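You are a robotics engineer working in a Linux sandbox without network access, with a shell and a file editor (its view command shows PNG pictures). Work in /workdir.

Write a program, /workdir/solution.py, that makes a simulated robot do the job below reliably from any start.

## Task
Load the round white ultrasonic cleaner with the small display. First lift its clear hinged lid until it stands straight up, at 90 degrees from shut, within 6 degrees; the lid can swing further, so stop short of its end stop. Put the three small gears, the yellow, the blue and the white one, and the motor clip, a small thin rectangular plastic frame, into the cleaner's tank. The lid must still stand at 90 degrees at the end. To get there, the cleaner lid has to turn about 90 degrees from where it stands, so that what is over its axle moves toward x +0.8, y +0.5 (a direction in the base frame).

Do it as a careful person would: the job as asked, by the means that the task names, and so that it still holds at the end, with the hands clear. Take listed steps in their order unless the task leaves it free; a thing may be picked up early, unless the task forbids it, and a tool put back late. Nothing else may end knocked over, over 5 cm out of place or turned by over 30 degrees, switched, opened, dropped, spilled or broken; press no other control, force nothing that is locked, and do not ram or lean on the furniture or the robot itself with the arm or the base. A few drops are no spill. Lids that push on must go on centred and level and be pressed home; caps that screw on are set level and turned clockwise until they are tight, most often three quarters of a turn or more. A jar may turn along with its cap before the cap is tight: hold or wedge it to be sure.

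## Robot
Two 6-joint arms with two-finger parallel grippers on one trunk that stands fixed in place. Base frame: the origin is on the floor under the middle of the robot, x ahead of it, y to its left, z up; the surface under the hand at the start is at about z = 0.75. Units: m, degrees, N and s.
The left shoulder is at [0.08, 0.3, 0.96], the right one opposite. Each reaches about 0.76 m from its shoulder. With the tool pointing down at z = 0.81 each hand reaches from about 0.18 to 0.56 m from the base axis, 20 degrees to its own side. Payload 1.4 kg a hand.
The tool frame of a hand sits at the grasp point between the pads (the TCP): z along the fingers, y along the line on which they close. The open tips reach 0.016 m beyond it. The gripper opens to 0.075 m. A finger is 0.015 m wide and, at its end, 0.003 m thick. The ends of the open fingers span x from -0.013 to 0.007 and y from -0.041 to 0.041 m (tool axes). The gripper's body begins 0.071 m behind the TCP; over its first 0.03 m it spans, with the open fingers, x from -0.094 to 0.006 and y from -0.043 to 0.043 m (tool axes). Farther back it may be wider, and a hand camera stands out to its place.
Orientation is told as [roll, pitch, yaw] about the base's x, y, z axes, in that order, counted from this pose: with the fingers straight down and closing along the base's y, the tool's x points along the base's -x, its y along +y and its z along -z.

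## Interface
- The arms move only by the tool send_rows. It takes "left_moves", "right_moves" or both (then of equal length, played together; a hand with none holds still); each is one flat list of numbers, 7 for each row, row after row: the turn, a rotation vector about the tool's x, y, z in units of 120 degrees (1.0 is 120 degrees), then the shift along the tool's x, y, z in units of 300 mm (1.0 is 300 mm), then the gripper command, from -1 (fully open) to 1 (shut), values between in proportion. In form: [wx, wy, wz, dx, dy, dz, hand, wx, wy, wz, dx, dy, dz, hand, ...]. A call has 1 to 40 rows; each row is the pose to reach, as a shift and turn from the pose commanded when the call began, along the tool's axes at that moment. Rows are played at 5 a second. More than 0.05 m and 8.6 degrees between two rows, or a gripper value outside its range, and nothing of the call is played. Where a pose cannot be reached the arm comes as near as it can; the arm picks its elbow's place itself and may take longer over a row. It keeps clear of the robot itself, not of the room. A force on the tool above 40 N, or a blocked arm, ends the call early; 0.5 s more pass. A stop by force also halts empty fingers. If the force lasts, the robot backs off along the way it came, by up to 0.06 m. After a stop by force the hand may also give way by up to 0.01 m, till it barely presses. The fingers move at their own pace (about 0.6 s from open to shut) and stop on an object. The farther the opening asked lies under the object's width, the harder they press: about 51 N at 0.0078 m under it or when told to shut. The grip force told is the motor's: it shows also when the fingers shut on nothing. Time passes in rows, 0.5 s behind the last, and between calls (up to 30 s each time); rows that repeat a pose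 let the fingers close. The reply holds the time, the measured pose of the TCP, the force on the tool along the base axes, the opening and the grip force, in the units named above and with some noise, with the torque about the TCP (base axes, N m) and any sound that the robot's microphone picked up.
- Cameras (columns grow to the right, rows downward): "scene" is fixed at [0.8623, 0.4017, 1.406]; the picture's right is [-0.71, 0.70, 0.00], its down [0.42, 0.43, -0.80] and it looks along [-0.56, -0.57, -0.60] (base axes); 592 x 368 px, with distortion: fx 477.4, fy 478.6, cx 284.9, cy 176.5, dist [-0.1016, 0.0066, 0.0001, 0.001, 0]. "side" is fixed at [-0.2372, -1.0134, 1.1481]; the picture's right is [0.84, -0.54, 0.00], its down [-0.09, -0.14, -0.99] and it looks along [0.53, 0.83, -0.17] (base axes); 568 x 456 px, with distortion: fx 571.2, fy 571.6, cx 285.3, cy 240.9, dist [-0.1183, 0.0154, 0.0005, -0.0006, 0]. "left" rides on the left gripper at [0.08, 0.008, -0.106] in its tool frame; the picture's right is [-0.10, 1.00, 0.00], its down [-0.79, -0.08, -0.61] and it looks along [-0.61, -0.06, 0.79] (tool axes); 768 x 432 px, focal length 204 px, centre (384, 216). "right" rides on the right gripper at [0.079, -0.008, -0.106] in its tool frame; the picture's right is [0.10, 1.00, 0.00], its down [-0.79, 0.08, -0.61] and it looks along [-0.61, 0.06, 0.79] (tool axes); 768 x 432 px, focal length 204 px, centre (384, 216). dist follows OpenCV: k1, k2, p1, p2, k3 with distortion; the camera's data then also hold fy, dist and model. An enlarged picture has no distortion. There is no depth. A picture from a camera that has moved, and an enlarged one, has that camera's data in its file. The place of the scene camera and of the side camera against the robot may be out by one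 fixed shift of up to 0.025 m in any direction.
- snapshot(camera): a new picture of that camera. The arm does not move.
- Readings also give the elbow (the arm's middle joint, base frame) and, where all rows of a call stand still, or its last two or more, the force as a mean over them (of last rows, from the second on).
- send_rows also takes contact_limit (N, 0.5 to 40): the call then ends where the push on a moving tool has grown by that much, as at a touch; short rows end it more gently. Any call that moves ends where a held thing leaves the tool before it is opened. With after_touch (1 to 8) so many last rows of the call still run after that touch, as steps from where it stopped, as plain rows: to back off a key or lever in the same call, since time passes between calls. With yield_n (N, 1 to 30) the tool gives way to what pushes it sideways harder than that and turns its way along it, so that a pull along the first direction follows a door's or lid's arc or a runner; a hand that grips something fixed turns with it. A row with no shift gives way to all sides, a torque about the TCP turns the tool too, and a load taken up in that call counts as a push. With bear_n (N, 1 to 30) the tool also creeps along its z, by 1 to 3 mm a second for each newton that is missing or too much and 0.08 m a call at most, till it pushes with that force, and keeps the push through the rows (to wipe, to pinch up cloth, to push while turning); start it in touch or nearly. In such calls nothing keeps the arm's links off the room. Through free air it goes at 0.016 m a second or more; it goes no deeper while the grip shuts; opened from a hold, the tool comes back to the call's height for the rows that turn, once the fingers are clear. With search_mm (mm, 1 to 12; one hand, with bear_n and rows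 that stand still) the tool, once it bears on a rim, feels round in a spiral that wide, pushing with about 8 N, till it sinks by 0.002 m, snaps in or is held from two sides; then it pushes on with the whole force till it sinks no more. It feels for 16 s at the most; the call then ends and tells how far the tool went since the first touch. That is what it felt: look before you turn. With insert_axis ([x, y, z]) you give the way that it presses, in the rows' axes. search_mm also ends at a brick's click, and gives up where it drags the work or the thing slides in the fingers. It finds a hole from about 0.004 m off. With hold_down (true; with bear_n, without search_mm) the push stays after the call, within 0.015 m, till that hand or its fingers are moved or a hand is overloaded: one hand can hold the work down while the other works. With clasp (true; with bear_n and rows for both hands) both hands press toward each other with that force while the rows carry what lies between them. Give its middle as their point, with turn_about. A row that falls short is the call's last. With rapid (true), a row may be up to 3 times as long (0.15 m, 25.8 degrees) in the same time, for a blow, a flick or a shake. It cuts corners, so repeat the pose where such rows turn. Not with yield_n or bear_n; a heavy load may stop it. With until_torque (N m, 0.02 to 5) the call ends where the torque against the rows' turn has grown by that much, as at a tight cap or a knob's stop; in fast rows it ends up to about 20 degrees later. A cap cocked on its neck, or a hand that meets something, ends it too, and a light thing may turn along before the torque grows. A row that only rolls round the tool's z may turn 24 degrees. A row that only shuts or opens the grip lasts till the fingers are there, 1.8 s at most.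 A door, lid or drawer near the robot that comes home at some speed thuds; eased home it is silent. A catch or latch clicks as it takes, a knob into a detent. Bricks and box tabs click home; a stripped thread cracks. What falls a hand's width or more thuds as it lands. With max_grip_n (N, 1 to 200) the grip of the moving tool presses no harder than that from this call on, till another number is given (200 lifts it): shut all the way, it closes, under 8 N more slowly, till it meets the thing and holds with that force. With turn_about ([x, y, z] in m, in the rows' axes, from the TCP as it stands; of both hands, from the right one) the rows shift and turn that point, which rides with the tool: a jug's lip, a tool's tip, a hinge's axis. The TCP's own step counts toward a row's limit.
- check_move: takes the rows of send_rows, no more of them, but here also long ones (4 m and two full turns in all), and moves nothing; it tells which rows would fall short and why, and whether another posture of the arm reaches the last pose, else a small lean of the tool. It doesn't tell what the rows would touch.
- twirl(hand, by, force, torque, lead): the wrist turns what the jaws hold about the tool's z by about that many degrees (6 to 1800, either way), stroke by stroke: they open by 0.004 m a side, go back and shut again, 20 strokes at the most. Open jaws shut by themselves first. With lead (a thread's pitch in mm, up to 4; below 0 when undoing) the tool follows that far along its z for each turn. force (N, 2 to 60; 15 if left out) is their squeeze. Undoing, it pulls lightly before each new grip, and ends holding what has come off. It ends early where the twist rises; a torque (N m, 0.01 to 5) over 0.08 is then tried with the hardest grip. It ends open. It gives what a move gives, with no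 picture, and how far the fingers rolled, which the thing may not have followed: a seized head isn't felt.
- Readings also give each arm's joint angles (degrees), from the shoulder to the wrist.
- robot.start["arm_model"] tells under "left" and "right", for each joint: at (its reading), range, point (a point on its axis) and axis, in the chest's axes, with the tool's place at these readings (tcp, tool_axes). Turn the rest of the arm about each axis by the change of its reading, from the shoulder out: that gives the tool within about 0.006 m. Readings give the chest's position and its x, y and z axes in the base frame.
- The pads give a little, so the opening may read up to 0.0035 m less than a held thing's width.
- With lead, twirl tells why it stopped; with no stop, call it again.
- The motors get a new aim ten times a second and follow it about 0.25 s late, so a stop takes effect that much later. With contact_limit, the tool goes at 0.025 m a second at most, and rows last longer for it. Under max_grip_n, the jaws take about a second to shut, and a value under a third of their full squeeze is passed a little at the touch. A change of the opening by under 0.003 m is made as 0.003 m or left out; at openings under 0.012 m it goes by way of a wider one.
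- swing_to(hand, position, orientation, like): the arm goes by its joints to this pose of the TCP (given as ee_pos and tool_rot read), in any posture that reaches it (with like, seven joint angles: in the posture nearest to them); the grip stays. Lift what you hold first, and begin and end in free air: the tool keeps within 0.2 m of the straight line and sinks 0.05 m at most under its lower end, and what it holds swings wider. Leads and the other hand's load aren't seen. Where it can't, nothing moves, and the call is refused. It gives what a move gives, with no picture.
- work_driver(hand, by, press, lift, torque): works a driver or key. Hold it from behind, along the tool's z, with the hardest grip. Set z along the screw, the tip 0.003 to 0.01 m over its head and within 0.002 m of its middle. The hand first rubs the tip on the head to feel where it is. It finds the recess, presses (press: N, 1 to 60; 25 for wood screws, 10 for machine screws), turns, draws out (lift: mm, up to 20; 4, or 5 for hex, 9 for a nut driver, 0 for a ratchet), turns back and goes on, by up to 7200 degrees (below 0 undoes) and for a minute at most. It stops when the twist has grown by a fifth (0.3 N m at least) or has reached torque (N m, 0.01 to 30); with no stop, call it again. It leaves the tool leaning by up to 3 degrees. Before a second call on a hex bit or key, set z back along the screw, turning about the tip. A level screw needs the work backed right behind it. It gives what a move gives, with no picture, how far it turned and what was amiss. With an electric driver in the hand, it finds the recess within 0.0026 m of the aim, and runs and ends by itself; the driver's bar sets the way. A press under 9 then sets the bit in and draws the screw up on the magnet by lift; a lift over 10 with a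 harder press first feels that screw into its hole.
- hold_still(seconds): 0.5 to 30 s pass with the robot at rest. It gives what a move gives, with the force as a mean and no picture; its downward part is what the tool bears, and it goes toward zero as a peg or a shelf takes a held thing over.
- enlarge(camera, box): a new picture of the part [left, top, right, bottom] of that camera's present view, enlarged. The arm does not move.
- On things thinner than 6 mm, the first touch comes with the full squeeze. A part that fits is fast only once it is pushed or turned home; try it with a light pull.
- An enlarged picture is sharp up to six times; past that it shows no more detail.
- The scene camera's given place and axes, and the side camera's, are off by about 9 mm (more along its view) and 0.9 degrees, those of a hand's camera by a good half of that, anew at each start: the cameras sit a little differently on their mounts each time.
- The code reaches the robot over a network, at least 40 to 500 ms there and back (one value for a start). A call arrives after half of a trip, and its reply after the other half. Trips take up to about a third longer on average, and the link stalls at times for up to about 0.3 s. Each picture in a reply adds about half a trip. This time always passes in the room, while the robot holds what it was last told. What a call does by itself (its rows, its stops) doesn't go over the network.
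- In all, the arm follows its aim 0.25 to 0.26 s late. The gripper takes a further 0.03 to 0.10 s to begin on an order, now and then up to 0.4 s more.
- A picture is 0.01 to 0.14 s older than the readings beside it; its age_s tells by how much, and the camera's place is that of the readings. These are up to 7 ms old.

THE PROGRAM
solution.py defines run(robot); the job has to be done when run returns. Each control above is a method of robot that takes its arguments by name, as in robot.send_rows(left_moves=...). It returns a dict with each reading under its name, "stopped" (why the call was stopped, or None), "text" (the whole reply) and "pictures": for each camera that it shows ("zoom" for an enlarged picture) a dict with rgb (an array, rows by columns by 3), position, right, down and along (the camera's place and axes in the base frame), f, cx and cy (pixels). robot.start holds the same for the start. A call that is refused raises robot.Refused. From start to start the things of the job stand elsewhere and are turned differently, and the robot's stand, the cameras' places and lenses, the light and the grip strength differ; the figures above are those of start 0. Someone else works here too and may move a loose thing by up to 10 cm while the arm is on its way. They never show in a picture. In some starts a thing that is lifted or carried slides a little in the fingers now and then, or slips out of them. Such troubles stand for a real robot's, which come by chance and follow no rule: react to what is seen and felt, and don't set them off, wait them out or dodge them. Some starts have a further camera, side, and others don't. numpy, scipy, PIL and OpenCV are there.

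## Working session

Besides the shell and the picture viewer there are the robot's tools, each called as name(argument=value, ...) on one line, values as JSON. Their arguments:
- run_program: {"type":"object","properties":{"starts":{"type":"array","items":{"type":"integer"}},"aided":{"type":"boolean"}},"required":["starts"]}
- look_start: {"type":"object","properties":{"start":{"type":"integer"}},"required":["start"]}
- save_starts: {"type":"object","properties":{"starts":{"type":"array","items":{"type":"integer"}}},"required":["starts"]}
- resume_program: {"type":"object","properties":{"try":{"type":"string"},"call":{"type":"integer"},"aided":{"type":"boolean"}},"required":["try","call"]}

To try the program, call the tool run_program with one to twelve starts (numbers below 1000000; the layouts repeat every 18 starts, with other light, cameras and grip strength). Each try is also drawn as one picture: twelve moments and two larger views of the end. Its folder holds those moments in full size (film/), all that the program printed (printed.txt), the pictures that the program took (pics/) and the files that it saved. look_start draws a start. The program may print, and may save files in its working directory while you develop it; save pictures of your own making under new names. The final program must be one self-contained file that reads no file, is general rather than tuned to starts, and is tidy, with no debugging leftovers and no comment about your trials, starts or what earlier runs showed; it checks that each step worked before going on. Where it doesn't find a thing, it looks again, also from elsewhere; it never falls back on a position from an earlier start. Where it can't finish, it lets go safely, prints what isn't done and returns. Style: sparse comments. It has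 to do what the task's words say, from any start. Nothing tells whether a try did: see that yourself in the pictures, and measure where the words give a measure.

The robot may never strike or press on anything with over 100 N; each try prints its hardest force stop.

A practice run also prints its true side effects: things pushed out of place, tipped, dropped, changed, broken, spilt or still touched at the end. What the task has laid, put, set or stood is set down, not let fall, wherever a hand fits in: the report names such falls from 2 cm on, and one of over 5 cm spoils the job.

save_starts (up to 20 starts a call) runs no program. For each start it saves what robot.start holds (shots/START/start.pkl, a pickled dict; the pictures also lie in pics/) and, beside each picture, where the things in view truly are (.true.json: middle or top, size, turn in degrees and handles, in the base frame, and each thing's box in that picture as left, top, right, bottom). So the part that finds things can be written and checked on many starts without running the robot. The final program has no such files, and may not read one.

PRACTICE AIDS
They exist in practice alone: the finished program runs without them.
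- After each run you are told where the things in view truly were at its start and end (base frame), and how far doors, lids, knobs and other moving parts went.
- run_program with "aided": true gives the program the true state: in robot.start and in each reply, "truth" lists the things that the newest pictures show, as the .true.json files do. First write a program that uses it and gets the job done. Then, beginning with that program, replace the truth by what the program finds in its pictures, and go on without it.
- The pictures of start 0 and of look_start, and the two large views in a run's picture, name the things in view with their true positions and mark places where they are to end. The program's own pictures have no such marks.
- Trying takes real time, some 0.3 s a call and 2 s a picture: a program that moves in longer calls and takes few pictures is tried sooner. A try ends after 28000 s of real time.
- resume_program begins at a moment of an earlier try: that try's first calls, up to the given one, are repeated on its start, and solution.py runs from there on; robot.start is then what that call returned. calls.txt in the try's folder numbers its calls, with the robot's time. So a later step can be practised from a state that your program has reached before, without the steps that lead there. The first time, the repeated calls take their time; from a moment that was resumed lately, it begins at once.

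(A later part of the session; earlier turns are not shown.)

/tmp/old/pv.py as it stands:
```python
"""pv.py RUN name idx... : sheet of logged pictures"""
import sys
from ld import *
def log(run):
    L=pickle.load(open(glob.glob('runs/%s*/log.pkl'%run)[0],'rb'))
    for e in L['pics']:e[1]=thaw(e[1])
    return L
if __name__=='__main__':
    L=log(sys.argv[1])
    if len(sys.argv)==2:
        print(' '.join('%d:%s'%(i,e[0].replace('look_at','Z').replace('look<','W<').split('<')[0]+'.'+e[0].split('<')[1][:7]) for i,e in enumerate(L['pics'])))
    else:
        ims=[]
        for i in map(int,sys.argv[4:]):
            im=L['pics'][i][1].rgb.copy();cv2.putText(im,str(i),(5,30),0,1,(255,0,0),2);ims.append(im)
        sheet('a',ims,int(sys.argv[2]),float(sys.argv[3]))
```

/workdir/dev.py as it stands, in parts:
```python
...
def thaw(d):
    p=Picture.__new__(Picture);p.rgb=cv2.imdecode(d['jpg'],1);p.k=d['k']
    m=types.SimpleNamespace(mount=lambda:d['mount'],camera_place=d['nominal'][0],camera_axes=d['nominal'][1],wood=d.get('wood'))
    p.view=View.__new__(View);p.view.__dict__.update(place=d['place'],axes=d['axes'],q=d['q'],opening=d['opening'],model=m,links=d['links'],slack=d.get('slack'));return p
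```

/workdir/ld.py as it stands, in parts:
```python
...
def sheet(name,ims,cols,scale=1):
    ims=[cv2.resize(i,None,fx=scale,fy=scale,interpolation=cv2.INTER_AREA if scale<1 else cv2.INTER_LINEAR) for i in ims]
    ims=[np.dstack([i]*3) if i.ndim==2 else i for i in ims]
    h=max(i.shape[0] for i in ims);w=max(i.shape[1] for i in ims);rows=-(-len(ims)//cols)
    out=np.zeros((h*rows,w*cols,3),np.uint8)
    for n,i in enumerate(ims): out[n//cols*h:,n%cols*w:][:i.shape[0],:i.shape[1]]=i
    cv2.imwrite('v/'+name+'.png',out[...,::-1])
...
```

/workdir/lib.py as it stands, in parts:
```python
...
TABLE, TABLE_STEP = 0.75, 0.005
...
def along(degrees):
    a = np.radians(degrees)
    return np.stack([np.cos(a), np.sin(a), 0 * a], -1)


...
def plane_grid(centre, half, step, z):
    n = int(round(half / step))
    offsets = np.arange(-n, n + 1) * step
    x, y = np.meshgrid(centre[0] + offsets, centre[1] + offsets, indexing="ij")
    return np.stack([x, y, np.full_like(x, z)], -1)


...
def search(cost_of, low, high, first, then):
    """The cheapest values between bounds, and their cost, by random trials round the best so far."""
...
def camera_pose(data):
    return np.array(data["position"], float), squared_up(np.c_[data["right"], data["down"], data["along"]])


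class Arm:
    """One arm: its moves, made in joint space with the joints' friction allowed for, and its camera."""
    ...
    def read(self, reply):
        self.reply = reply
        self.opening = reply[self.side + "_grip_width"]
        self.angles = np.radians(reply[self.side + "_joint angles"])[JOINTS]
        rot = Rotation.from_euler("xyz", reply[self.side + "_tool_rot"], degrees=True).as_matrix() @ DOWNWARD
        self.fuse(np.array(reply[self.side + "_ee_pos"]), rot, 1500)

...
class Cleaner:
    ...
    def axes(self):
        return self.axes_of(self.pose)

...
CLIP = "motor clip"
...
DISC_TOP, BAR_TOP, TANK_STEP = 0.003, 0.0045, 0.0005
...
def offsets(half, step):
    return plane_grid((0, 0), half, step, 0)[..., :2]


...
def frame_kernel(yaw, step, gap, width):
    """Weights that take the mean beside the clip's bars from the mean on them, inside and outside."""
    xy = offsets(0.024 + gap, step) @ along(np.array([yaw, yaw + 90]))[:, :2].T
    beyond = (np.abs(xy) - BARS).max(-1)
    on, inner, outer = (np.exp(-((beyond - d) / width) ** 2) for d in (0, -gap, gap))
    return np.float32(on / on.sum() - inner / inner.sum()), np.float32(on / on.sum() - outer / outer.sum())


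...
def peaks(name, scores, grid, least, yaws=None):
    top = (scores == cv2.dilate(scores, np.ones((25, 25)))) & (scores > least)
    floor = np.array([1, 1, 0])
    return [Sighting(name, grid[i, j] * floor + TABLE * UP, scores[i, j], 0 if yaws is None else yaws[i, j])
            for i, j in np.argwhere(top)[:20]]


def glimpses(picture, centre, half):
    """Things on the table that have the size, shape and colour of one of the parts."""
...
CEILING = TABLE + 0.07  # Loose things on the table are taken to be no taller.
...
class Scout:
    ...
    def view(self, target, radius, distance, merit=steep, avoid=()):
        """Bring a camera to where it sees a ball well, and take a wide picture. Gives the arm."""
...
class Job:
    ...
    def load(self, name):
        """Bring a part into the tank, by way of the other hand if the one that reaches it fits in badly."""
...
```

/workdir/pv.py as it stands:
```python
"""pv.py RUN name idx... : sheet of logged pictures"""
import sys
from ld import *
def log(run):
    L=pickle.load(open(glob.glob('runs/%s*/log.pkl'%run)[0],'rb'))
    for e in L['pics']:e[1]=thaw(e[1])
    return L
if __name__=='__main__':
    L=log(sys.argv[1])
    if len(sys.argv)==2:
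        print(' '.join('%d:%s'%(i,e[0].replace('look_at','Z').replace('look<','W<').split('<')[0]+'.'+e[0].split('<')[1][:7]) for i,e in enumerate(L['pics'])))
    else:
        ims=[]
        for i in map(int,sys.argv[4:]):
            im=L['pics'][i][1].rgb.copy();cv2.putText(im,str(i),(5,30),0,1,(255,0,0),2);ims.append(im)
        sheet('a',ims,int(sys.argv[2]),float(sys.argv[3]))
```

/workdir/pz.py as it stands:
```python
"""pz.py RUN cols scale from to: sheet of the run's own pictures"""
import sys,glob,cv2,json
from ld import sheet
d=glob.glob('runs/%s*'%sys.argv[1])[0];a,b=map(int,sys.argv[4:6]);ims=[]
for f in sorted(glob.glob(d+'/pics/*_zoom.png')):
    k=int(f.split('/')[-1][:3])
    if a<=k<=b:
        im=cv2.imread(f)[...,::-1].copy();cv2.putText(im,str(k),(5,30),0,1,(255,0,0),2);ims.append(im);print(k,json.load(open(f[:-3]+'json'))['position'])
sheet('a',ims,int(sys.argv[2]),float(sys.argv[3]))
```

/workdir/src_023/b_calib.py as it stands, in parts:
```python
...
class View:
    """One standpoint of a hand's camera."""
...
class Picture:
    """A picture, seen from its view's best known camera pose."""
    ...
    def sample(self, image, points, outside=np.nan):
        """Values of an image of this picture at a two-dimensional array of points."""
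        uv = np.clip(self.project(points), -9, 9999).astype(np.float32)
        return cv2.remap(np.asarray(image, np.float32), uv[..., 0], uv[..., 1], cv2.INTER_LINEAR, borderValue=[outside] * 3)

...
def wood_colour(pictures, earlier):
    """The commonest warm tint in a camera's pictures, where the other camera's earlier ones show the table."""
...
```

View /workdir/v/a.png

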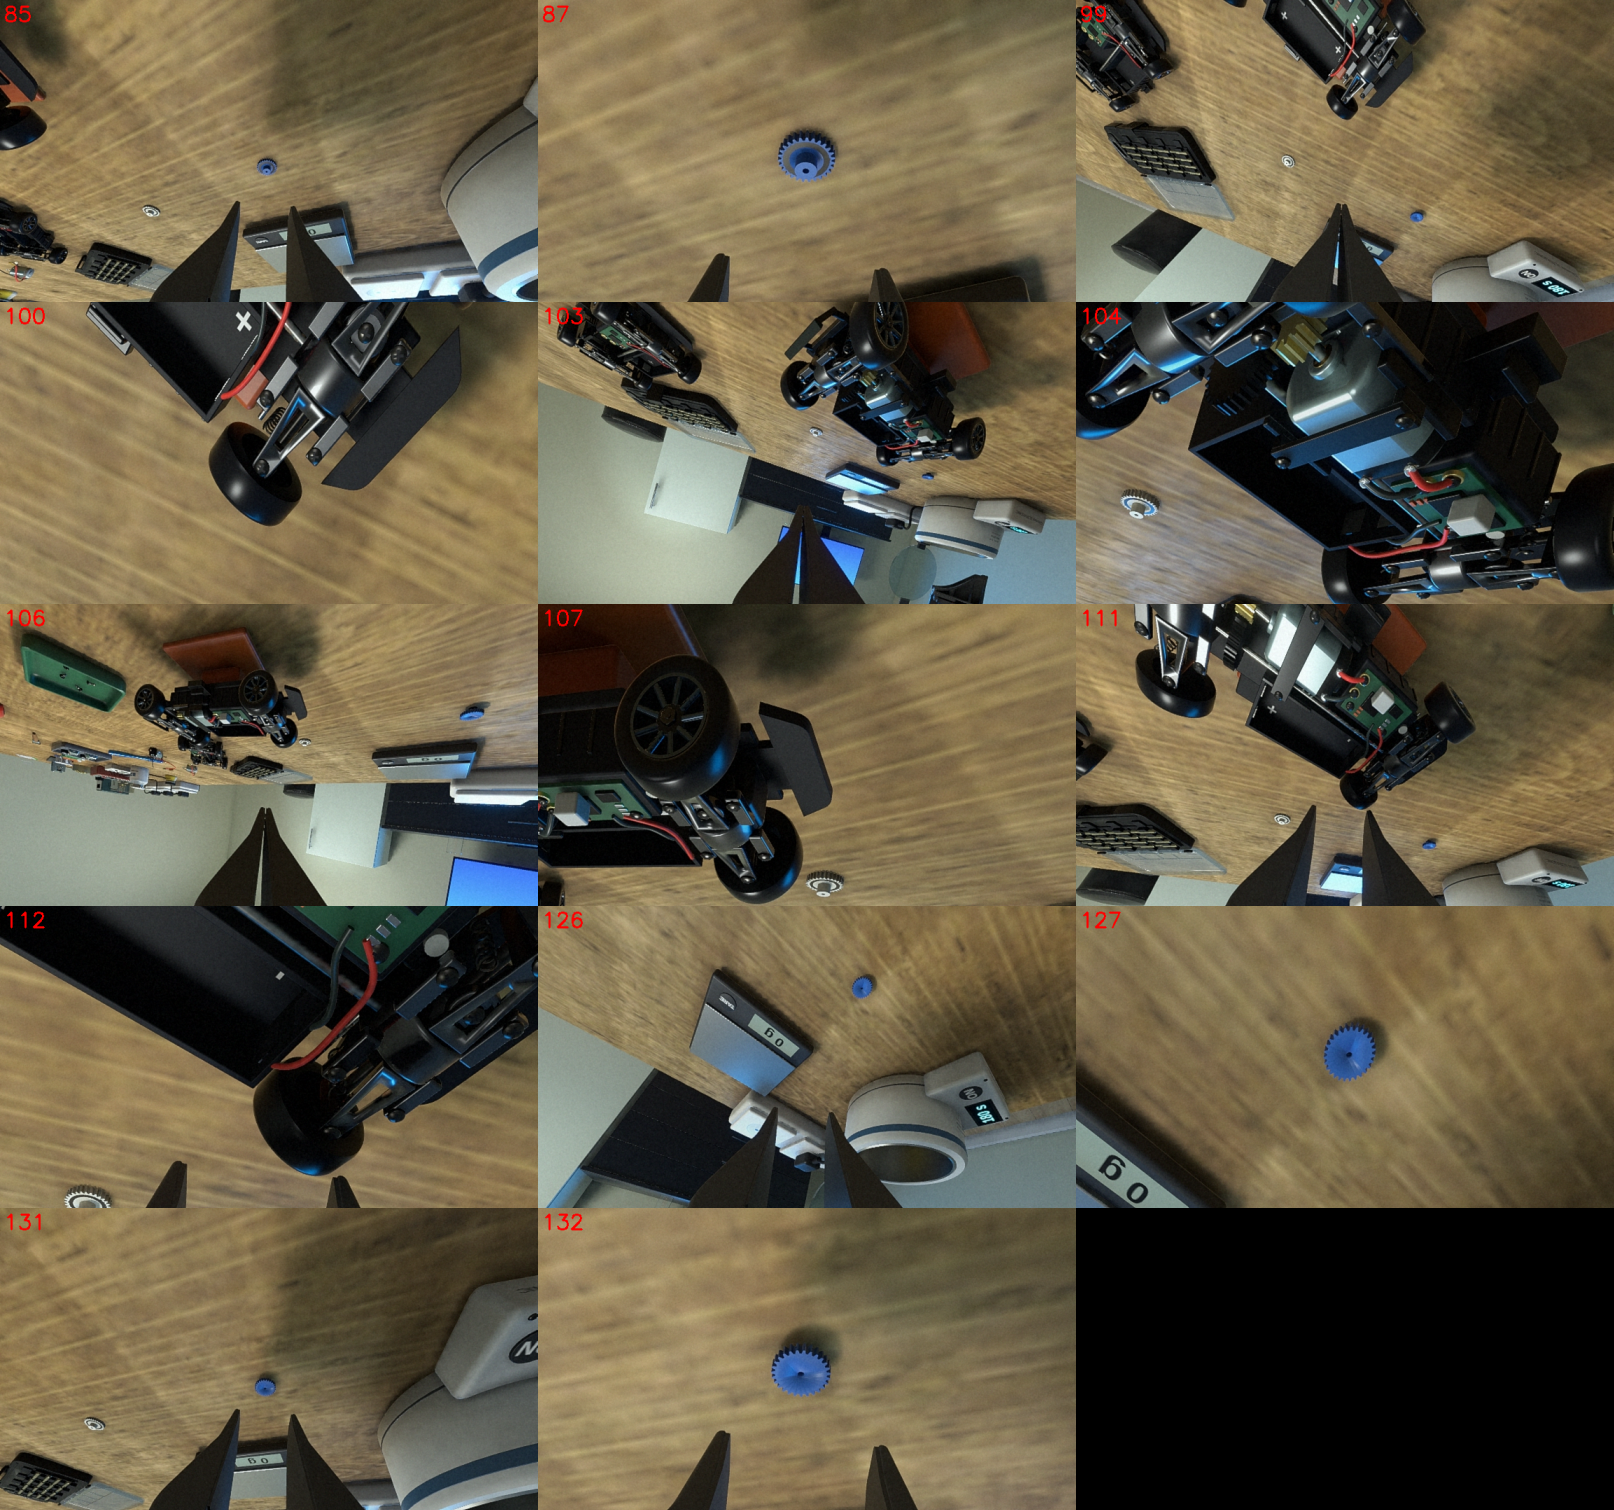

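```bash
cd /workdir && awk '{printf "%s:%s:%s ", $1,$2,substr($4,1,1)}' runs/024_start206/calls.txt | cut -d' ' -f95-190; python3 pz.py 024_start206 4 0.52 140 215
```

```text
95:227.6:s 96:227.8:e 97:229.8:e 98:232.5:s 99:233.5:s 100:236.7:s 101:239.0:s 102:247.2:s 103:247.3:e 104:252.2:s 105:253.8:s 106:254.9:s 107:256.3:s 108:258.5:s 109:261.9:s 110:262.0:e 111:264.6:e 112:267.8:s 113:267.9:e 114:270.2:e 115:278.7:s 116:280.6:s 117:280.7:e 118:283.4:e 119:286.5:s 120:288.1:s 121:290.0:s 122:291.0:s 123:294.2:s 124:296.4:s 125:306.8:s 126:307.8:s 127:309.4:s 128:310.3:s 129:313.0:s 130:313.1:e 131:313.3:e 132:318.8:s 133:318.9:e 134:320.9:e 135:324.2:s 136:324.5:e 137:330.7:s 138:330.8:e 139:335.8:s 140:335.9:e 141:336.0:e 142:341.8:s 143:341.9:e 144:347.9:s 145:348.0:e 146:358.8:s 147:358.9:e 148:361.5:e 149:370.3:s 150:370.4:e 151:370.6:e 152:381.3:s 153:381.4:e 154:383.8:e 155:393.6:s 156:393.8:e 157:398.1:s 158:398.3:e 159:400.6:e 160:400.7:e 161:410.3:s 162:410.4:e 163:421.9:s 164:422.0:e 165:424.7:e 166:433.7:s 167:433.8:e 168:445.2:s 169:445.3:e 170:448.2:e 171:459.1:s 172:459.2:e 173:467.6:s 174:467.8:e 175:469.9:e 176:484.0:s 177:484.1:e 178:484.3:e 179:488.8:s 180:488.9:e 181:491.2:e 182:500.2:s 183:500.3:e 184:500.5:e 185:505.0:s 186:505.1:e 187:505.3:e 188:507.7:e 189:516.1:s 190:516.3:e
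141 [0.4396, -0.1865, 0.9794]
142 [0.4395, -0.1865, 0.9794]
146 [0.2974, -0.2387, 0.898]
147 [0.2973, -0.2388, 0.898]
161 [0.3683, -0.2249, 1.0126]
162 [0.3683, -0.2249, 1.0126]
164 [0.3405, -0.2553, 0.9854]
165 [0.3405, -0.2554, 0.9854]
167 [0.3359, -0.164, 0.9918]
170 [0.3954, -0.1668, 1.0035]
172 [0.3475, -0.2445, 1.0029]
173 [0.3475, -0.2444, 1.0029]
175 [0.5393, -0.258, 0.9996]
177 [0.2483, -0.1065, 1.0022]
180 [0.6487, -0.2762, 0.9315]
181 [0.6486, -0.2765, 0.931]
183 [0.6426, -0.2791, 0.9677]
184 [0.6426, -0.2791, 0.9675]
187 [0.6639, -0.3573, 0.9611]
188 [0.6639, -0.3572, 0.9612]
190 [0.6657, -0.3697, 0.9754]
192 [0.6595, -0.35, 0.9497]
193 [0.6598, -0.35, 0.9479]
194 [0.6598, -0.35, 0.9479]
197 [0.6728, -0.3721, 1.0123]
199 [0.6532, -0.3119, 0.9233]
200 [0.6532, -0.3121, 0.9233]
203 [0.6334, -0.2372, 0.9638]
205 [0.6702, -0.3281, 0.9259]
206 [0.6702, -0.328, 0.9257]
209 [0.6646, -0.3227, 1.0011]
211 [0.6139, -0.2898, 0.8769]
212 [0.6139, -0.2899, 0.877]
215 [0.6298, -0.2614, 1.0037]
```

View /workdir/v/a.png

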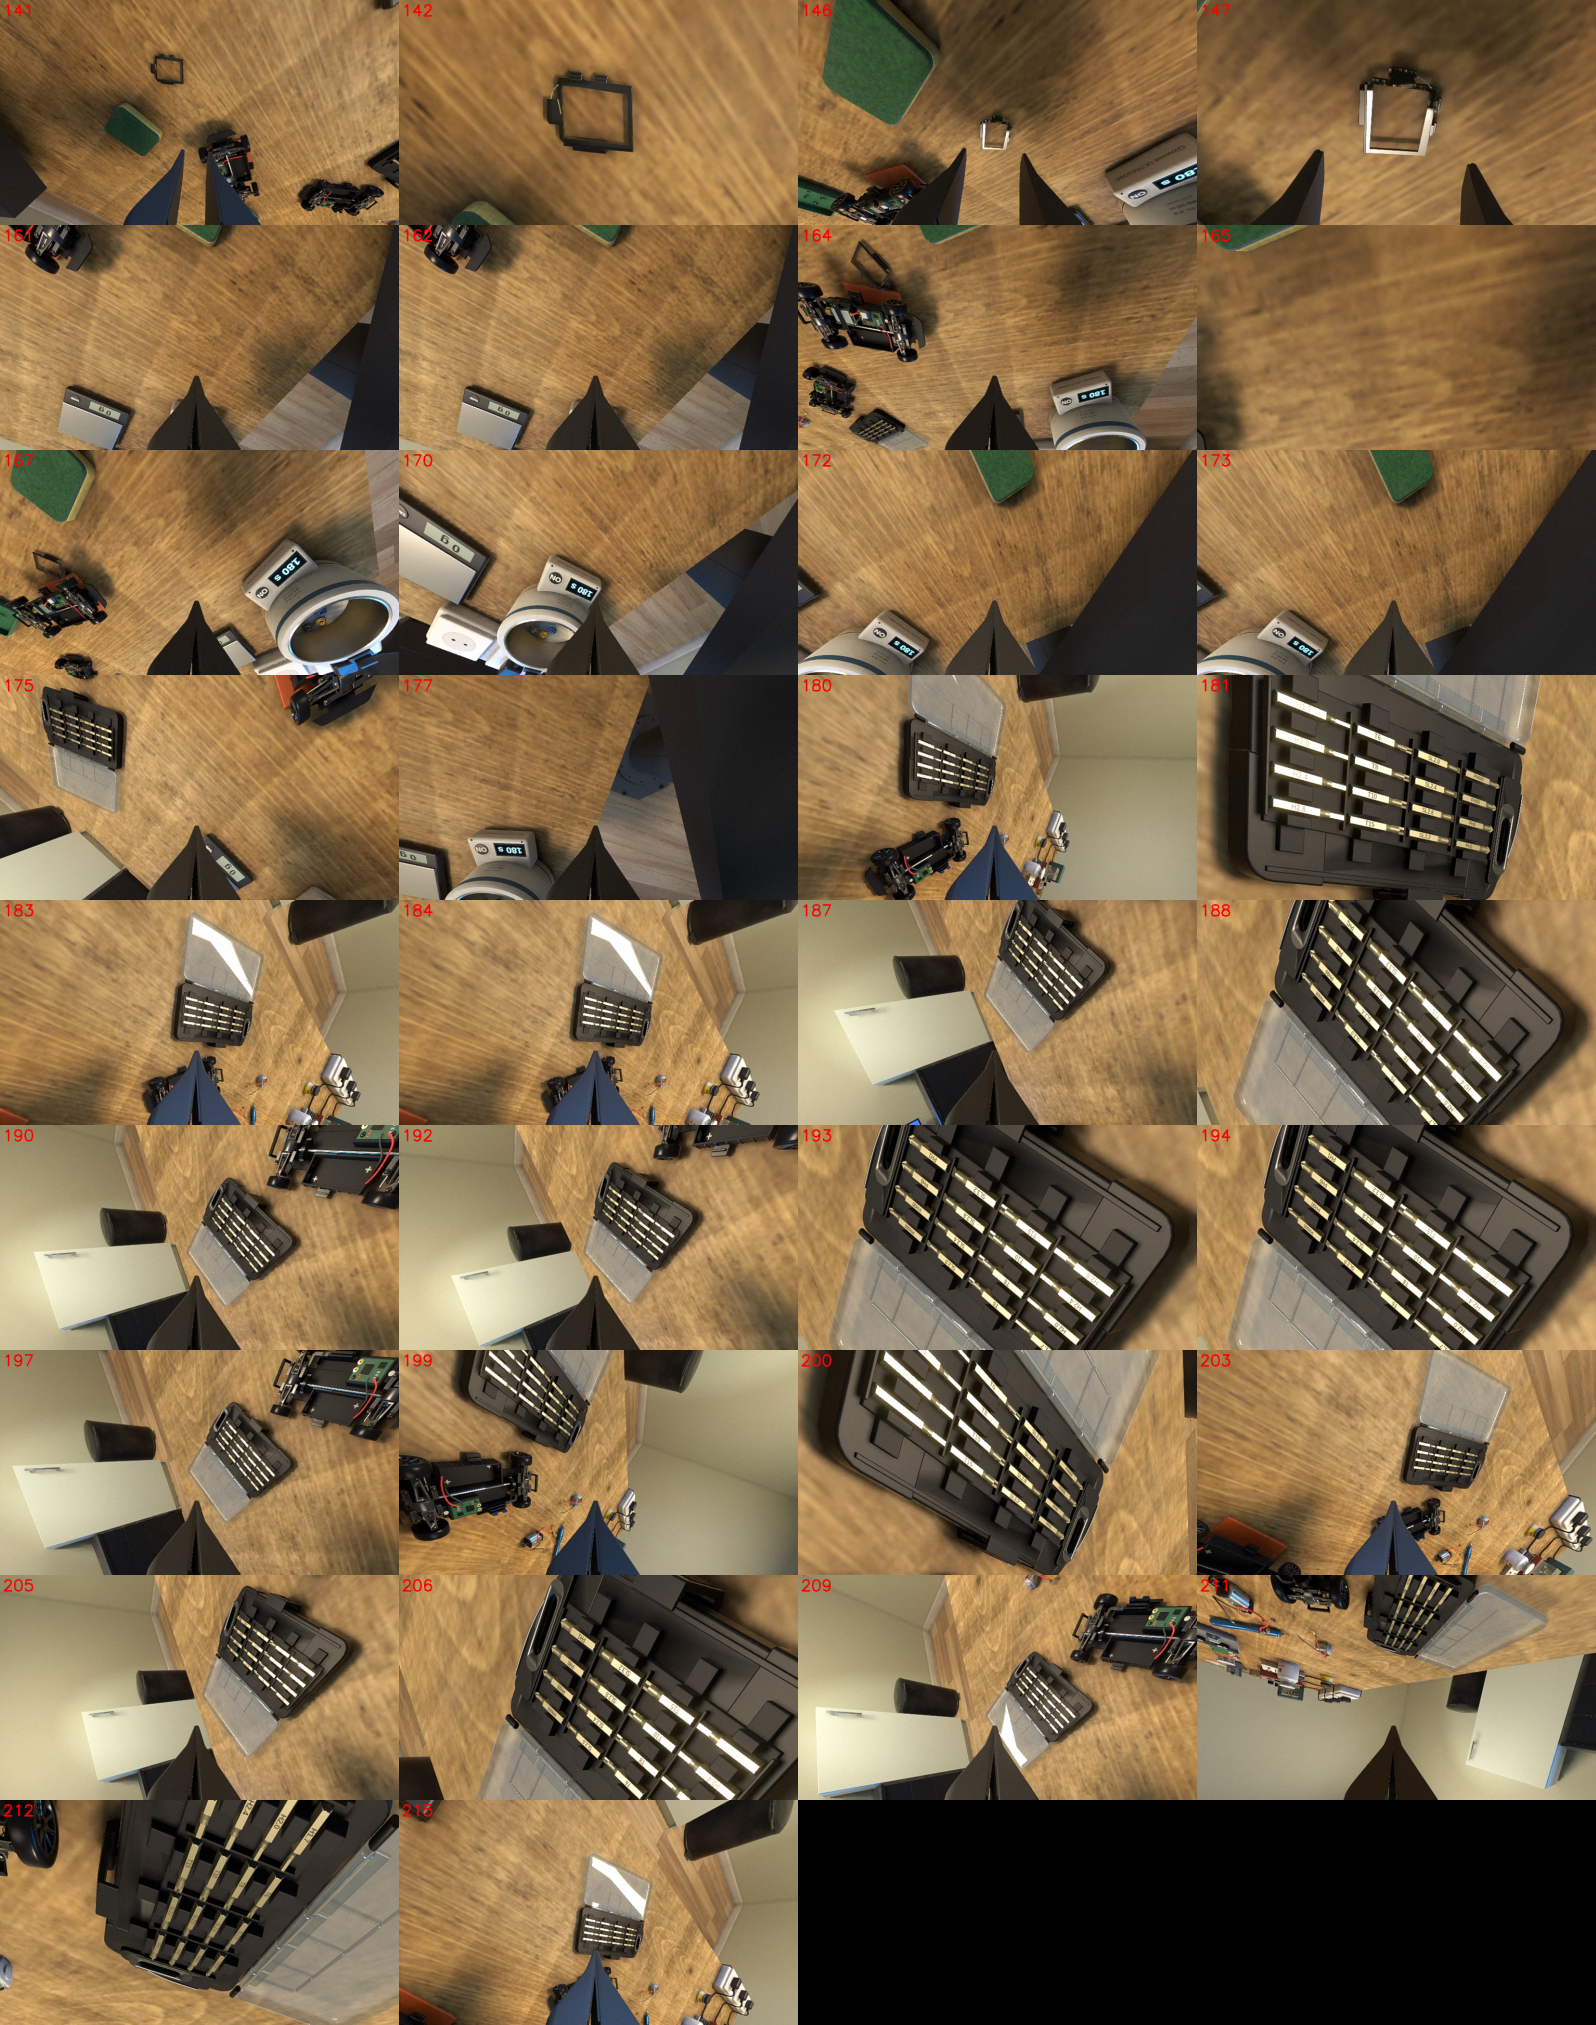

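```bash
cd /workdir && cat an17.py; python3 an17.py 2>&1 | tail -40; sed -n '/^class Picture/,/^def bare_table/p' src/b_calib.py
```

```text
import sys,glob,pickle,re,numpy as np
from lib import *
np.set_printoptions(precision=0,suppress=True)
st=pickle.load(open('shots/0/start.pkl','rb'))
ch={s:Chain(st['arm_model'][s],np.array(st['chest position']),np.array(st['chest axes'])) for s in('left','right')}
for d in sorted(glob.glob('runs/01[3-9]_*')+glob.glob('runs/02*')):
    try: L=pickle.load(open(d+'/log.pkl','rb'));T=open(d+'/trace.txt').read().split('\n')
    except Exception as e: continue
    c=L['cleaner'][0]
    for i,l in enumerate(T):
        if 'STOP' in l and 'held thing' in l:
            grip=[x for x in T[:i] if 'jaws 0.0 ->' in x][-1].strip()
            m=[m for m in L.get('moves',[]) if m[9]>=i+1]
            where=''
            if m:
                m=m[0];p=ch[m[0]].frames(m[5])[0];where='%s of %d rows, r %.0f z %.0f'%(m[1],len(m[4]),np.linalg.norm((p-c[:3])[:2])*1000,(p[2]-.75)*1000)
            nxt=[x for x in T[i:i+8] if 'tank#' in x]
            print(d[5:],re.search(r'row \d+',l).group(0),grip,where,'|',nxt[0][-22:] if nxt else '')
013_start21 row 15 jaws 0.0 -> 14.4 14.8 N  | 
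013_start23 row 13 jaws 0.0 -> 14.5 13.9 N  | 
014_start44 row 3 jaws 0.0 -> 15.6 13.0 N send<follow<go of 8 rows, r 340 z 47 | 
014_start46 row 3 jaws 0.0 -> 14.2 15.2 N send<set_jaws<pick of 7 rows, r 323 z 20 | 
014_start46 row 9 jaws 0.0 -> 31.6 13.7 N send<follow<travel of 14 rows, r 66 z 145 |  -63.3 114.9] new None
014_start51 row 7 jaws 0.0 -> 15.5 15.5 N send<follow<go of 7 rows, r 18 z 76 |  46.7] new [23.5 -6.3]
014_start51 row 14 jaws 0.0 -> 31.9 9.7 N send<follow<travel of 25 rows, r 152 z 152 | 
014_start53 row 6 jaws 0.0 -> 15.5 14.1 N send<follow<travel of 14 rows, r 89 z 141 | 111.9] new [35.5 11.3]
017_start57 row 6 jaws 0.0 -> 14.3 13.6 N send<follow<travel of 19 rows, r 160 z 131 | 
017_start68 row 3 jaws 0.0 -> 16.7 8.5 N send<set_jaws<pick of 7 rows, r 258 z 32 | 
017_start71 row 4 jaws 0.0 -> 13.0 10.9 N send<follow<go of 5 rows, r 23 z 55 | 
019_start76 row 12 jaws 0.0 -> 16.7 12.8 N send<follow<travel of 12 rows, r 21 z 141 | 0.3] new [-38.2   4.3]
019_start76 row 11 jaws 0.0 -> 14.6 8.7 N send<follow<travel of 16 rows, r 79 z 145 | 1 113.2] new [4.7 7.5]
019_start78 row 4 jaws 0.0 -> 5.1 12.5 N send<follow<go of 7 rows, r 10 z 95 | 
019_start83 row 10 jaws 0.0 -> 16.6 14.9 N send<follow<travel of 11 rows, r 19 z 138 |    2.6 110.7] new None
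020_start105 row 1 jaws 0.0 -> 13.3 14.2 N send<set_jaws<pick of 7 rows, r 99 z 19 |  -35.2 113. ] new None
020_start91 row 2 jaws 0.0 -> 25.8 4.1 N send<set_jaws<pick of 7 rows, r 269 z 8 | 
020_start91 row 13 jaws 0.0 -> 14.4 13.3 N send<follow<follow of 13 rows, r 110 z 107 |  -94.2  82.7] new None
020_start91 row 3 jaws 0.0 -> 30.4 11.7 N send<follow<follow of 9 rows, r 141 z 31 | 
020_start97 row 7 jaws 0.0 -> 16.6 14.7 N send<follow<follow of 13 rows, r 129 z 130 | 
021_start109 row 10 jaws 0.0 -> 16.6 14.6 N send<follow<follow of 12 rows, r 10 z 71 | 
021_start109 row 5 jaws 0.0 -> 14.4 14.1 N send<follow<follow of 12 rows, r 202 z 112 | 
021_start109 row 10 jaws 0.0 -> 15.4 12.9 N send<follow<follow of 27 rows, r 236 z 125 | 
021_start123 row 8 jaws 0.0 -> 14.2 15.1 N send<follow<follow of 12 rows, r 154 z 121 | 
022_start128 row 6 jaws 0.0 -> 14.0 15.6 N send<follow<follow of 13 rows, r 48 z 116 | 
022_start132 row 5 jaws 0.0 -> 31.6 7.9 N send<follow<follow of 8 rows, r 126 z 115 | 
022_start132 row 8 jaws 0.0 -> 31.6 15.6 N send<follow<follow of 8 rows, r 163 z 111 | 
022_start134 row 9 jaws 0.0 -> 15.5 13.9 N send<follow<follow of 13 rows, r 15 z 83 | 
022_start139 row 26 jaws 0.0 -> 16.5 13.3 N send<follow<follow of 26 rows, r 98 z 117 |  -90.3  83.7] new None
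class Picture:
    """A picture, seen from its view's best known camera pose."""

    def __init__(self, data, view):
        self.rgb, self.view = np.ascontiguousarray(data["rgb"]), view
        self.k = np.array([[data["f"], 0, data["cx"] - 0.5], [0, data["f"], data["cy"] - 0.5], [0, 0, 1]])

    def project(self, points):
        local = (points - self.view.place) @ self.view.axes
        return local[..., :2] / np.maximum(local[..., 2:], 1e-4) * self.k[0, 0] + self.k[:2, 2]

    def rays(self, uv):
        return np.concatenate([(uv - self.k[:2, 2]) / self.k[0, 0], np.ones(uv.shape[:-1] + (1,))], -1)

    def sample(self, image, points, outside=np.nan):
        """Values of an image of this picture at a two-dimensional array of points."""
        uv = np.clip(self.project(points), -9, 9999).astype(np.float32)
        return cv2.remap(np.asarray(image, np.float32), uv[..., 0], uv[..., 1], cv2.INTER_LINEAR, borderValue=[outside] * 3)

    @cached_property
    def hidden(self):
        """Where the hand is in the way."""
        place, axes = self.view.model.mount()
        mask = np.zeros(self.rgb.shape[:2], np.uint8)
        for part in hand_parts(self.view.opening):
            local = ((part[:, None] + 0.002 * np.vstack([np.eye(3), -np.eye(3)])).reshape(-1, 3) - place) @ axes
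            uv = local[:, :2] / local[:, 2:] * self.k[0, 0] + self.k[:2, 2]
            cv2.fillConvexPoly(mask, cv2.convexHull(np.round(uv).astype(np.int32)), 1)
        return mask > 0

    @cached_property
    def shade(self):
        grey = cv2.GaussianBlur(self.rgb[..., :2].mean(2, dtype=np.float32), (0, 0), 0.7)
        return np.where(self.hidden, np.nan, np.log(grey + 10)).astype(np.float32)

    @property
    @lru_cache(2)
    def tint(self):
        """Red over green and green over blue, against the table's."""
        return chroma(cv2.GaussianBlur(self.rgb.astype(np.float32), (0, 0), 1.1)) - self.view.model.wood

    @property
    @lru_cache(2)
    def foreign(self):
        """From 0 on bare table to 1 on anything of another colour."""
        red, green = np.moveaxis(self.tint, -1, 0)
        off = np.maximum(np.abs(red - 0.35 * green) / 0.1, np.abs(green) / 0.2) + 2 * (self.shade < 3.5)
        return np.where(self.hidden, np.nan, np.clip(off - 0.5, 0, 1)).astype(np.float32)

    @cached_property
    def wood(self):
        return cv2.medianBlur((self.foreign < 0.5).astype(np.uint8), 3)


def bare_table(pictures):
```

```bash
cd /workdir && sed -n '/^class View/,/^class Picture/p' src/b_calib.py && cat > raw.py <<'E'
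import sys,glob,json,types
from pv import *
def raw(run,ks,n):
    d=glob.glob('runs/%s*'%run)[0];s=pickle.load(open(f'shots/{n}/start.pkl','rb'));arm=Arm(types.SimpleNamespace(start=s),'right')
    out={}
    for k in ks:
        f=d+'/pics/%03d_zoom.png'%k;j=json.load(open(f[:-3]+'json'));j['rgb']=cv2.imread(f)[...,::-1].copy()
        v=View(arm.model,arm.q,0.0);v.place,v.axes=camera_pose(j);out[k]=Picture(j,v)
    arm.model.wood=wood_colour(list(out.values()),[])
    return out
if __name__=='__main__':
    P=raw('024_start206',[141,161,164,167,170,172,175],8);ims=[]
    for k in (164,167,175):
        p=P[k];H=glimpses(p,p.view.place+.2*p.view.axes[:,2],.25)
        print(k,[(h.name[0],(h.place[:2]*1000).round(),round(float(h.score),2)) for h in H if h.name==CLIP])
        g=plane_grid((.43,-.35),.08,.0005,TABLE+.003)
        ims+=[np.uint8(p.sample(p.rgb,g,0)),np.uint8(255*np.nan_to_num(p.sample(p.foreign,g)))]
    sheet('a',ims[:4],4,1.2)
E
python3 raw.py
```

```text
class View:
    """One standpoint of a hand's camera."""

    def __init__(self, model, q, opening):
        self.model, self.q, self.last_way, self.opening = model, q, model.last_way, opening
        self.slack = np.zeros(6)
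        self.links = 0
        self.update()

    def update(self):
        place, axes, self.jac = self.model.camera(self.q, self.last_way)
        self.place, self.axes = place + self.slack[:3], turn(self.slack[3:]) @ axes

    def on_plane(self, rays, z=TABLE):
        d = rays @ self.axes.T
        return self.place + d * (z - self.place[2]) / np.minimum(d[..., 2:], -1e-3)


def chroma(rgb):
    v = np.log(rgb.astype(np.float32) + 6)
    return np.stack([v[..., 0] - v[..., 1], v[..., 1] - v[..., 2]], -1)


class Picture:
164 []
167 []
175 [('m', array([ 827., -342.]), 0.35)]
```

View /workdir/v/a.png

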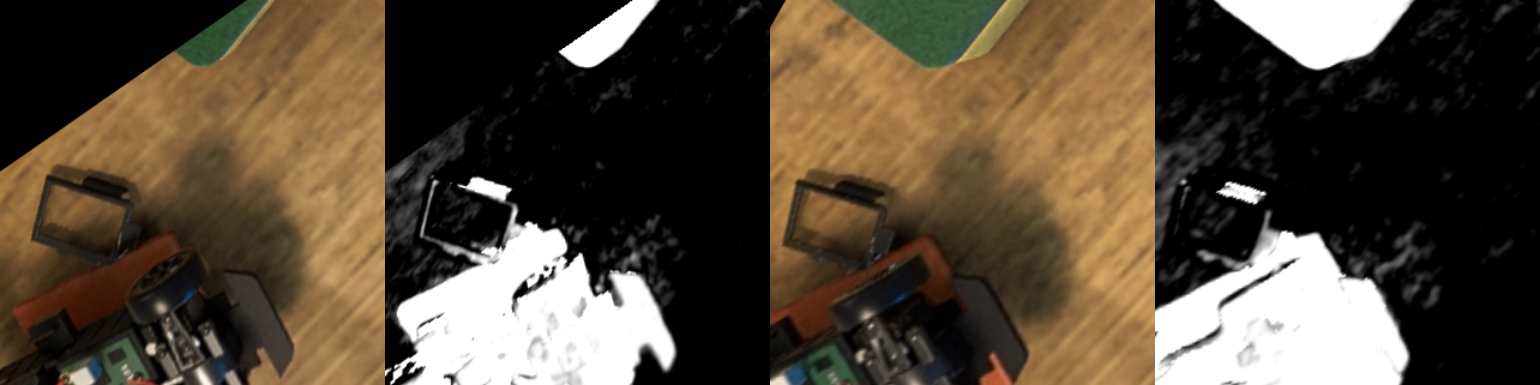

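```bash
cd /workdir && cat > t51.py <<'E'
import re
from raw import *
step=.001;yaws=np.arange(0,180,10);K=[frame_kernel(y,step,.0055,.0012) for y in yaws]
def variants(picture,centre,half):
    grid = plane_grid(centre, half, step, TABLE + DISC_TOP)
    foreign = np.nan_to_num(picture.sample(picture.foreign, grid), nan=0.5)
    usual = cv2.medianBlur(np.uint8(40 * np.nan_to_num(picture.shade, nan=4.5)), 15) / 40
    bars = np.fmax(foreign, picture.sample(np.clip((usual - picture.shade - 0.1) / 0.35, 0, 1), grid))
    disc=lambda r:np.uint8(np.linalg.norm(offsets(r,step),axis=-1)<r+1e-4)
    mass=cv2.dilate(cv2.morphologyEx(foreign,cv2.MORPH_OPEN,disc(.006)),disc(.002))
    out=[]
    for b in (bars,np.maximum(bars-mass,0),bars*(mass<.45)):
        fr=np.array([np.minimum(*(cv2.filter2D(np.float32(b),-1,k) for k in pair)) for pair in K])
        out.append(peaks(CLIP,fr.max(0),grid,.15,yaws[fr.argmax(0)]))
    return out
if sys.argv[1]=='raw':
    P=raw('024_start206',[141,161,164,167,170,172,175,180,183],8)
    for k in (141,164,167,175,180,183):
        p=P[k]
        for H in variants(p,p.view.place+.2*p.view.axes[:,2],.25):print(k,[((h.place[:2]*1000).round(),round(float(h.score),2)) for h in sorted(H,key=lambda h:-h.score)[:4]])
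else:
  res=[]
  for d in sorted(glob.glob('runs/02[0-3]*'))[int(sys.argv[1])::2]:
    if not glob.glob(d+'/log.pkl'): continue
    T=open(d+'/trace.txt').read();m=re.search(r'locate#(\d+) motor clip ([\d.]+) \[\s*(-?[\d.]+)\s+(-?[\d.]+)\s*\].*\n\s+plan_grasp',T)
    if not m or 'clip has been moved' in T: continue
    L=pickle.load(open(d+'/log.pkl','rb'));c=np.array([float(m[3]),float(m[4]),750])/1000
    for i,e in enumerate(L['pics'][:int(m[1])]):
        if e[0].startswith('look_at') or i%2: continue
        p=thaw(e[1]);vis=np.isfinite(p.sample(p.shade,plane_grid(c,.02,.004,TABLE))).all() and np.linalg.norm(p.view.place-c)<.35
        for v,H in enumerate(variants(p,p.view.place+.2*p.view.axes[:,2],.25)):
            t=max([h.score for h in H if np.linalg.norm(h.place-c)<.008],default=0);f=max([h.score for h in H if np.linalg.norm(h.place-c)>.04],default=0)
            res.append((v,vis,t,f))
  pickle.dump(res,open('/tmp/r%s.pkl'%sys.argv[1],'wb'))
E
python3 t51.py raw; (python3 t51.py 0 & python3 t51.py 1; wait); python3 - <<'E'
import pickle,numpy as np
r=np.array(pickle.load(open('/tmp/r0.pkl','rb'))+pickle.load(open('/tmp/r1.pkl','rb')),float)
for v in range(3):
    a=r[r[:,0]==v];print(v,len(a),'true',int(a[:,1].sum()),np.percentile(a[a[:,1]>0,2],[5,10,25,50,75]).round(2),'false',np.percentile(a[:,3],[50,75,90,95,99,100]).round(2))
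E
```

```text
141 [(array([ 374., -235.]), 0.53), (array([ 535., -431.]), 0.3), (array([ 529., -414.]), 0.26), (array([ 560., -422.]), 0.23)]
141 [(array([ 374., -235.]), 0.56), (array([ 535., -425.]), 0.26), (array([ 558., -418.]), 0.24), (array([ 376., -259.]), 0.23)]
141 [(array([ 374., -235.]), 0.53), (array([ 535., -425.]), 0.28), (array([ 560., -422.]), 0.23), (array([ 376., -259.]), 0.22)]
164 [(array([425., -84.]), 0.24), (array([ 500., -325.]), 0.22), (array([ 574., -434.]), 0.21), (array([ 440., -396.]), 0.21)]
164 [(array([ 439., -396.]), 0.35), (array([ 402., -103.]), 0.26), (array([ 416., -392.]), 0.24), (array([411., -81.]), 0.24)]
164 [(array([ 439., -396.]), 0.34), (array([ 416., -392.]), 0.25), (array([ 519., -426.]), 0.22), (array([ 402., -103.]), 0.19)]
167 [(array([ 660., -408.]), 0.31), (array([ 418., -401.]), 0.23), (array([ 446., -395.]), 0.21), (array([ 475., -390.]), 0.16)]
167 [(array([ 446., -394.]), 0.25), (array([ 418., -401.]), 0.23), (array([ 672., -408.]), 0.19), (array([ 655., -408.]), 0.18)]
167 [(array([ 441., -401.]), 0.28), (array([ 456., -408.]), 0.27), (array([ 418., -401.]), 0.23), (array([559., -17.]), 0.19)]
175 [(array([ 827., -342.]), 0.35), (array([ 806., -334.]), 0.35), (array([ 469., -329.]), 0.22), (array([ 801., -356.]), 0.19)]
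175 [(array([ 804., -333.]), 0.39), (array([ 827., -342.]), 0.38)]
175 [(array([ 799., -331.]), 0.4), (array([ 827., -342.]), 0.39), (array([773., -66.]), 0.19), (array([ 769., -343.]), 0.18)]
180 [(array([ 770., -419.]), 0.27), (array([ 832., -346.]), 0.26), (array([ 838., -324.]), 0.25), (array([ 798., -416.]), 0.22)]
180 [(array([ 766., -414.]), 0.29), (array([ 810., -325.]), 0.25), (array([ 798., -416.]), 0.22), (array([ 829., -309.]), 0.18)]
180 [(array([ 766., -414.]), 0.31), (array([ 810., -325.]), 0.24), (array([ 798., -416.]), 0.22), (array([ 829., -309.]), 0.21)]
183 [(array([ 835., -348.]), 0.28), (array([ 842., -326.]), 0.26), (array([ 861., -486.]), 0.25), (array([ 692., -379.]), 0.2)]
183 [(array([ 861., -487.]), 0.29), (array([ 733., -323.]), 0.24), (array([ 822., -330.]), 0.23), (array([ 857., -462.]), 0.23)]
183 [(array([ 779., -315.]), 0.28), (array([ 860., -487.]), 0.27), (array([ 824., -331.]), 0.27), (array([ 751., -306.]), 0.27)]
0 408 true 120 [0.42 0.47 0.54 0.59 0.66] false [0.22 0.27 0.32 0.35 0.39 0.47]
1 408 true 120 [0.45 0.48 0.55 0.59 0.66] false [0.23 0.28 0.34 0.37 0.42 0.45]
2 408 true 120 [0.42 0.47 0.54 0.59 0.66] false [0.25 0.3  0.35 0.38 0.42 0.46]
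```

```bash
cd /workdir && cat > t52.py <<'E'
import re
from raw import *
def share(P,place,eye,h0=.012):
    starts = place + 0.004 * along(np.arange(0, 360, 90))
    lines = starts[:, None] + np.arange(h0, CEILING - TABLE, 0.004)[:, None] * (eye - place) / (eye - place)[2]
    return np.any([p.sample(p.wood, lines) > 0.9 for p in P], 0).mean()
res=[];hs=[]
for d in sorted(glob.glob('runs/01[79]*')+glob.glob('runs/02[0-3]*'))[int(sys.argv[1])::2]:
    if not glob.glob(d+'/log.pkl'): continue
    T=open(d+'/trace.txt').read();L=pickle.load(open(d+'/log.pkl','rb'))
    W=[(i,thaw(e[1])) for i,e in enumerate(L['pics'][:70]) if not e[0].startswith('look_at')]
    for m in re.finditer(r'locate#(\d+) (\w+ \w+) ([\d.]+) \[\s*(-?[\d.]+)\s+(-?[\d.]+)\s*\].*z750\n\s+plan_grasp',T):
        k=int(m[1])
        if k>=70 or 'find' not in L['pics'][k][0]: continue
        c=np.array([float(m[4]),float(m[5]),750])/1000
        s=share([p for i,p in W if i<k],c,L['pics'][k][1]['place']);res.append(s)
        if s<.99: print(d[5:],k,m[2],m[3],c[:2],'%.2f'%s)
    # false hints
    P=[p for i,p in W[:20]];true=np.array([[float(m[1]),float(m[2]),750] for m in re.finditer(r'locate#\d+ \w+ \w+ [\d.]+ \[\s*(-?[\d.]+)\s+(-?[\d.]+)\s*\].*z750',T)])/1000
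    for p in P[3:20:4]:
        for h in glimpses(p,p.view.place+.2*p.view.axes[:,2],.25):
            if np.linalg.norm(true-h.place,axis=1).min()>.03: hs.append(share(P,h.place,p.view.place))
print(len(res),'true;',len(hs),'false',np.histogram(hs,[0,.5,.7,.8,.9,.95,.99,1.01])[0])
E
(python3 t52.py 0 >/tmp/o0 & python3 t52.py 1 >/tmp/o1; wait); cat /tmp/o0 /tmp/o1
```

```text
017_start54 16 yellow gear 1.08 [ 0.5 -0.2] 0.98
017_start68 17 yellow gear 0.93 [ 0.4 -0. ] 0.98
017_start68 32 blue gear 0.70 [0.6 0.1] 0.98
019_start86 17 yellow gear 1.04 [ 0.4 -0. ] 0.95
019_start86 28 blue gear 0.80 [0.6 0.1] 0.98
019_start86 33 blue gear 0.70 [0.6 0.1] 0.98
019_start86 44 white gear 1.11 [0.5 0. ] 0.98
020_start104 17 yellow gear 0.88 [ 0.4 -0. ] 0.97
020_start104 24 blue gear 0.74 [0.6 0.1] 0.95
020_start104 29 blue gear 0.70 [0.6 0.1] 0.98
020_start104 55 white gear 0.95 [0.5 0. ] 0.98
021_start109 48 white gear 0.19 [ 0.6 -0.1] 0.85
021_start115 16 yellow gear 1.03 [ 0.5 -0.2] 0.98
021_start119 28 blue gear 0.64 [ 0.5 -0.2] 0.98
021_start119 35 white gear 0.94 [ 0.5 -0.2] 0.97
021_start122 17 yellow gear 1.00 [ 0.4 -0. ] 0.95
021_start122 24 blue gear 0.82 [0.6 0.1] 0.98
022_start134 17 yellow gear 1.12 [ 0.4 -0.2] 0.97
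022_start134 24 blue gear 0.77 [ 0.5 -0.2] 0.98
022_start142 16 yellow gear 0.98 [ 0.5 -0.2] 0.97
023_start145 31 white gear 1.16 [ 0.5 -0.2] 0.98
023_start148 16 yellow gear 1.03 [ 0.5 -0.1] 0.98
023_start151 23 blue gear 0.79 [ 0.6 -0.1] 0.98
023_start156 18 yellow gear 1.00 [ 0.6 -0.3] 0.98
023_start156 25 yellow gear 0.96 [ 0.6 -0.3] 0.98
98 true; 896 false [153 154 163 135  74 107 110]
017_start71 26 blue gear 0.86 [ 0.6 -0.1] 0.97
019_start87 16 yellow gear 0.88 [ 0.4 -0.2] 0.98
019_start87 23 blue gear 0.74 [ 0.4 -0.3] 0.95
020_start105 23 blue gear 0.59 [ 0.4 -0.3] 0.95
020_start97 16 yellow gear 0.90 [ 0.5 -0.2] 0.97
020_start97 28 blue gear 0.66 [ 0.6 -0.1] 0.98
020_start97 61 white gear 0.97 [ 0.7 -0.2] 0.98
021_start113 33 blue gear 0.65 [ 0.5 -0.3] 0.98
021_start118 23 blue gear 0.62 [ 0.4 -0.2] 0.98
021_start123 23 blue gear 0.68 [ 0.4 -0.3] 0.97
021_start123 29 blue gear 0.20 [ 0.5 -0.4] 0.67
022_start128 23 blue gear 0.60 [ 0.6 -0.3] 0.97
023_start149 34 blue gear 0.70 [ 0.5 -0.3] 0.98
023_start154 23 blue gear 0.58 [ 0.4 -0.2] 0.98
023_start158 17 yellow gear 0.94 [ 0.4 -0. ] 0.95
023_start158 24 blue gear 0.75 [0.6 0.1] 0.98
023_start158 36 white gear 1.01 [0.5 0. ] 0.98
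112 true; 942 false [117 160 150 208  97 105 105]
```

```bash
cd /workdir && python3 - <<'E'
from pv import *
ims=[]
for r,ks in (('021_start109',(47,48,49,50)),('021_start123',(28,29,30,31))):
    L=log(r)
    for k in ks: im=L['pics'][k][1].rgb.copy();cv2.putText(im,r[-3:]+' '+str(k),(5,30),0,1,(255,0,0),2);ims.append(im)
sheet('a',ims,4,.5)
E
grep -n -A14 "locate#29 " runs/021_start123/trace.txt | cut -c1-130;  grep -n -B4 -A14 "locate#48 " runs/021_start109/trace.txt | cut -c1-130
```

```text
55:  locate#29 blue gear 0.20 [ 518.2 -351.4] off [-9.5  1.2] links 7 el 72 z750
56:  locate#29 blue gear 0.20 [ 518.2 -351.4] off [-2.5 -0.7] links 7 el 74 z750
57-  plan_grasp right gap 3 open 32 y-12 t10 l0
58-  locate#31 blue gear 0.00 [ 495.7 -375.6] off [-25. -25.] links 7 el 33 z750
59-  plan_grasp right gap 3 open 32 y-12 t5 l-0
60-  locate#33 blue gear 0.00 [ 495.7 -375.6] off [-25. -25.] links 7 el 33 z750
61-  plan_grasp right gap 3 open 32 y-12 t5 l-0
62-   go pick<load<fetch miss [ 1.3 -0.4 -1.5] F [-0.3, -0.1, 2.2] w32.0 t227
63-  locate#35 blue gear 0.19 [ 535.4 -350.9] off [14.8 -0.2] links 7 el 60 z750
64-  locate#35 blue gear 0.19 [ 535.4 -350.9] off [-2.2 -4.2] links 7 el 56 z750
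65-TROUBLE blue gear has been moved pick<load<fetch
66-   go withdraw<recover<attempt miss [0.4 0.  3.5] F [0.5, -0.7, -1.4] w32.0 t231
67-  locate#37 blue gear 0.00 [ 562.3 -283.1] off [-25. -25.] links 7 el 62 z750
68-  locate#39 blue gear 0.00 [ 424.2 -261.7] off [-25. -25.] links 7 el 71 z750
69-  locate#41 blue gear 0.58 [ 427.3 -161.3] off [-1.2 -0.8] links 7 el 77 z750
70-  plan_grasp right gap 35 open 32 y21 t10 l0
106-  STOP stopped in row 10 (right hand): the held thing left the tool; the commanded pose is now th [0.4, 0.5, 1.0]
107-TROUBLE  row 10 (right hand): held thing left tool; commanded pose is now meas play<play<send
108-   jaws 0.0 -> 0.0 19.1 N
109-   via 1
110:  locate#48 white gear 0.24 [ 654.3 -101.5] off [-1.  3.] links 7 el 72 z750
111:  locate#48 white gear 0.19 [ 644.6 -101. ] off [-3.8  4.5] links 7 el 73 z750
112-  plan_grasp right gap -7 open 25 y72 t50 l-0
113-  plan_grasp left None
114-   via 1
115-  locate#50 white gear 0.17 [657.3 -93.7] off [ 9.  11.7] links 7 el 32 z750
116-  locate#50 white gear 0.14 [ 665.3 -113.5] off [ 2. -2.] links 7 el 31 z750
117-  plan_grasp right gap -7 open 33 y72 t50 l-0
118-  plan_grasp left None
119-  locate#52 white gear 0.18 [655.8 -93. ] off [ 7.5 12.5] links 7 el 32 z750
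120-  locate#52 white gear 0.15 [ 667.6 -109.7] off [ 4.2 -0.3] links 7 el 30 z750
121-  plan_grasp right gap -7 open 33 y72 t50 l-0
122-  plan_grasp left None
123-TROUBLE white gear is out of reach choose_grasp<pick<load
124-   via 1
125-  locate#54 white gear 1.19 [ 514.3 -150.1] off [-1.  -0.8] links 7 el 78 z750
```

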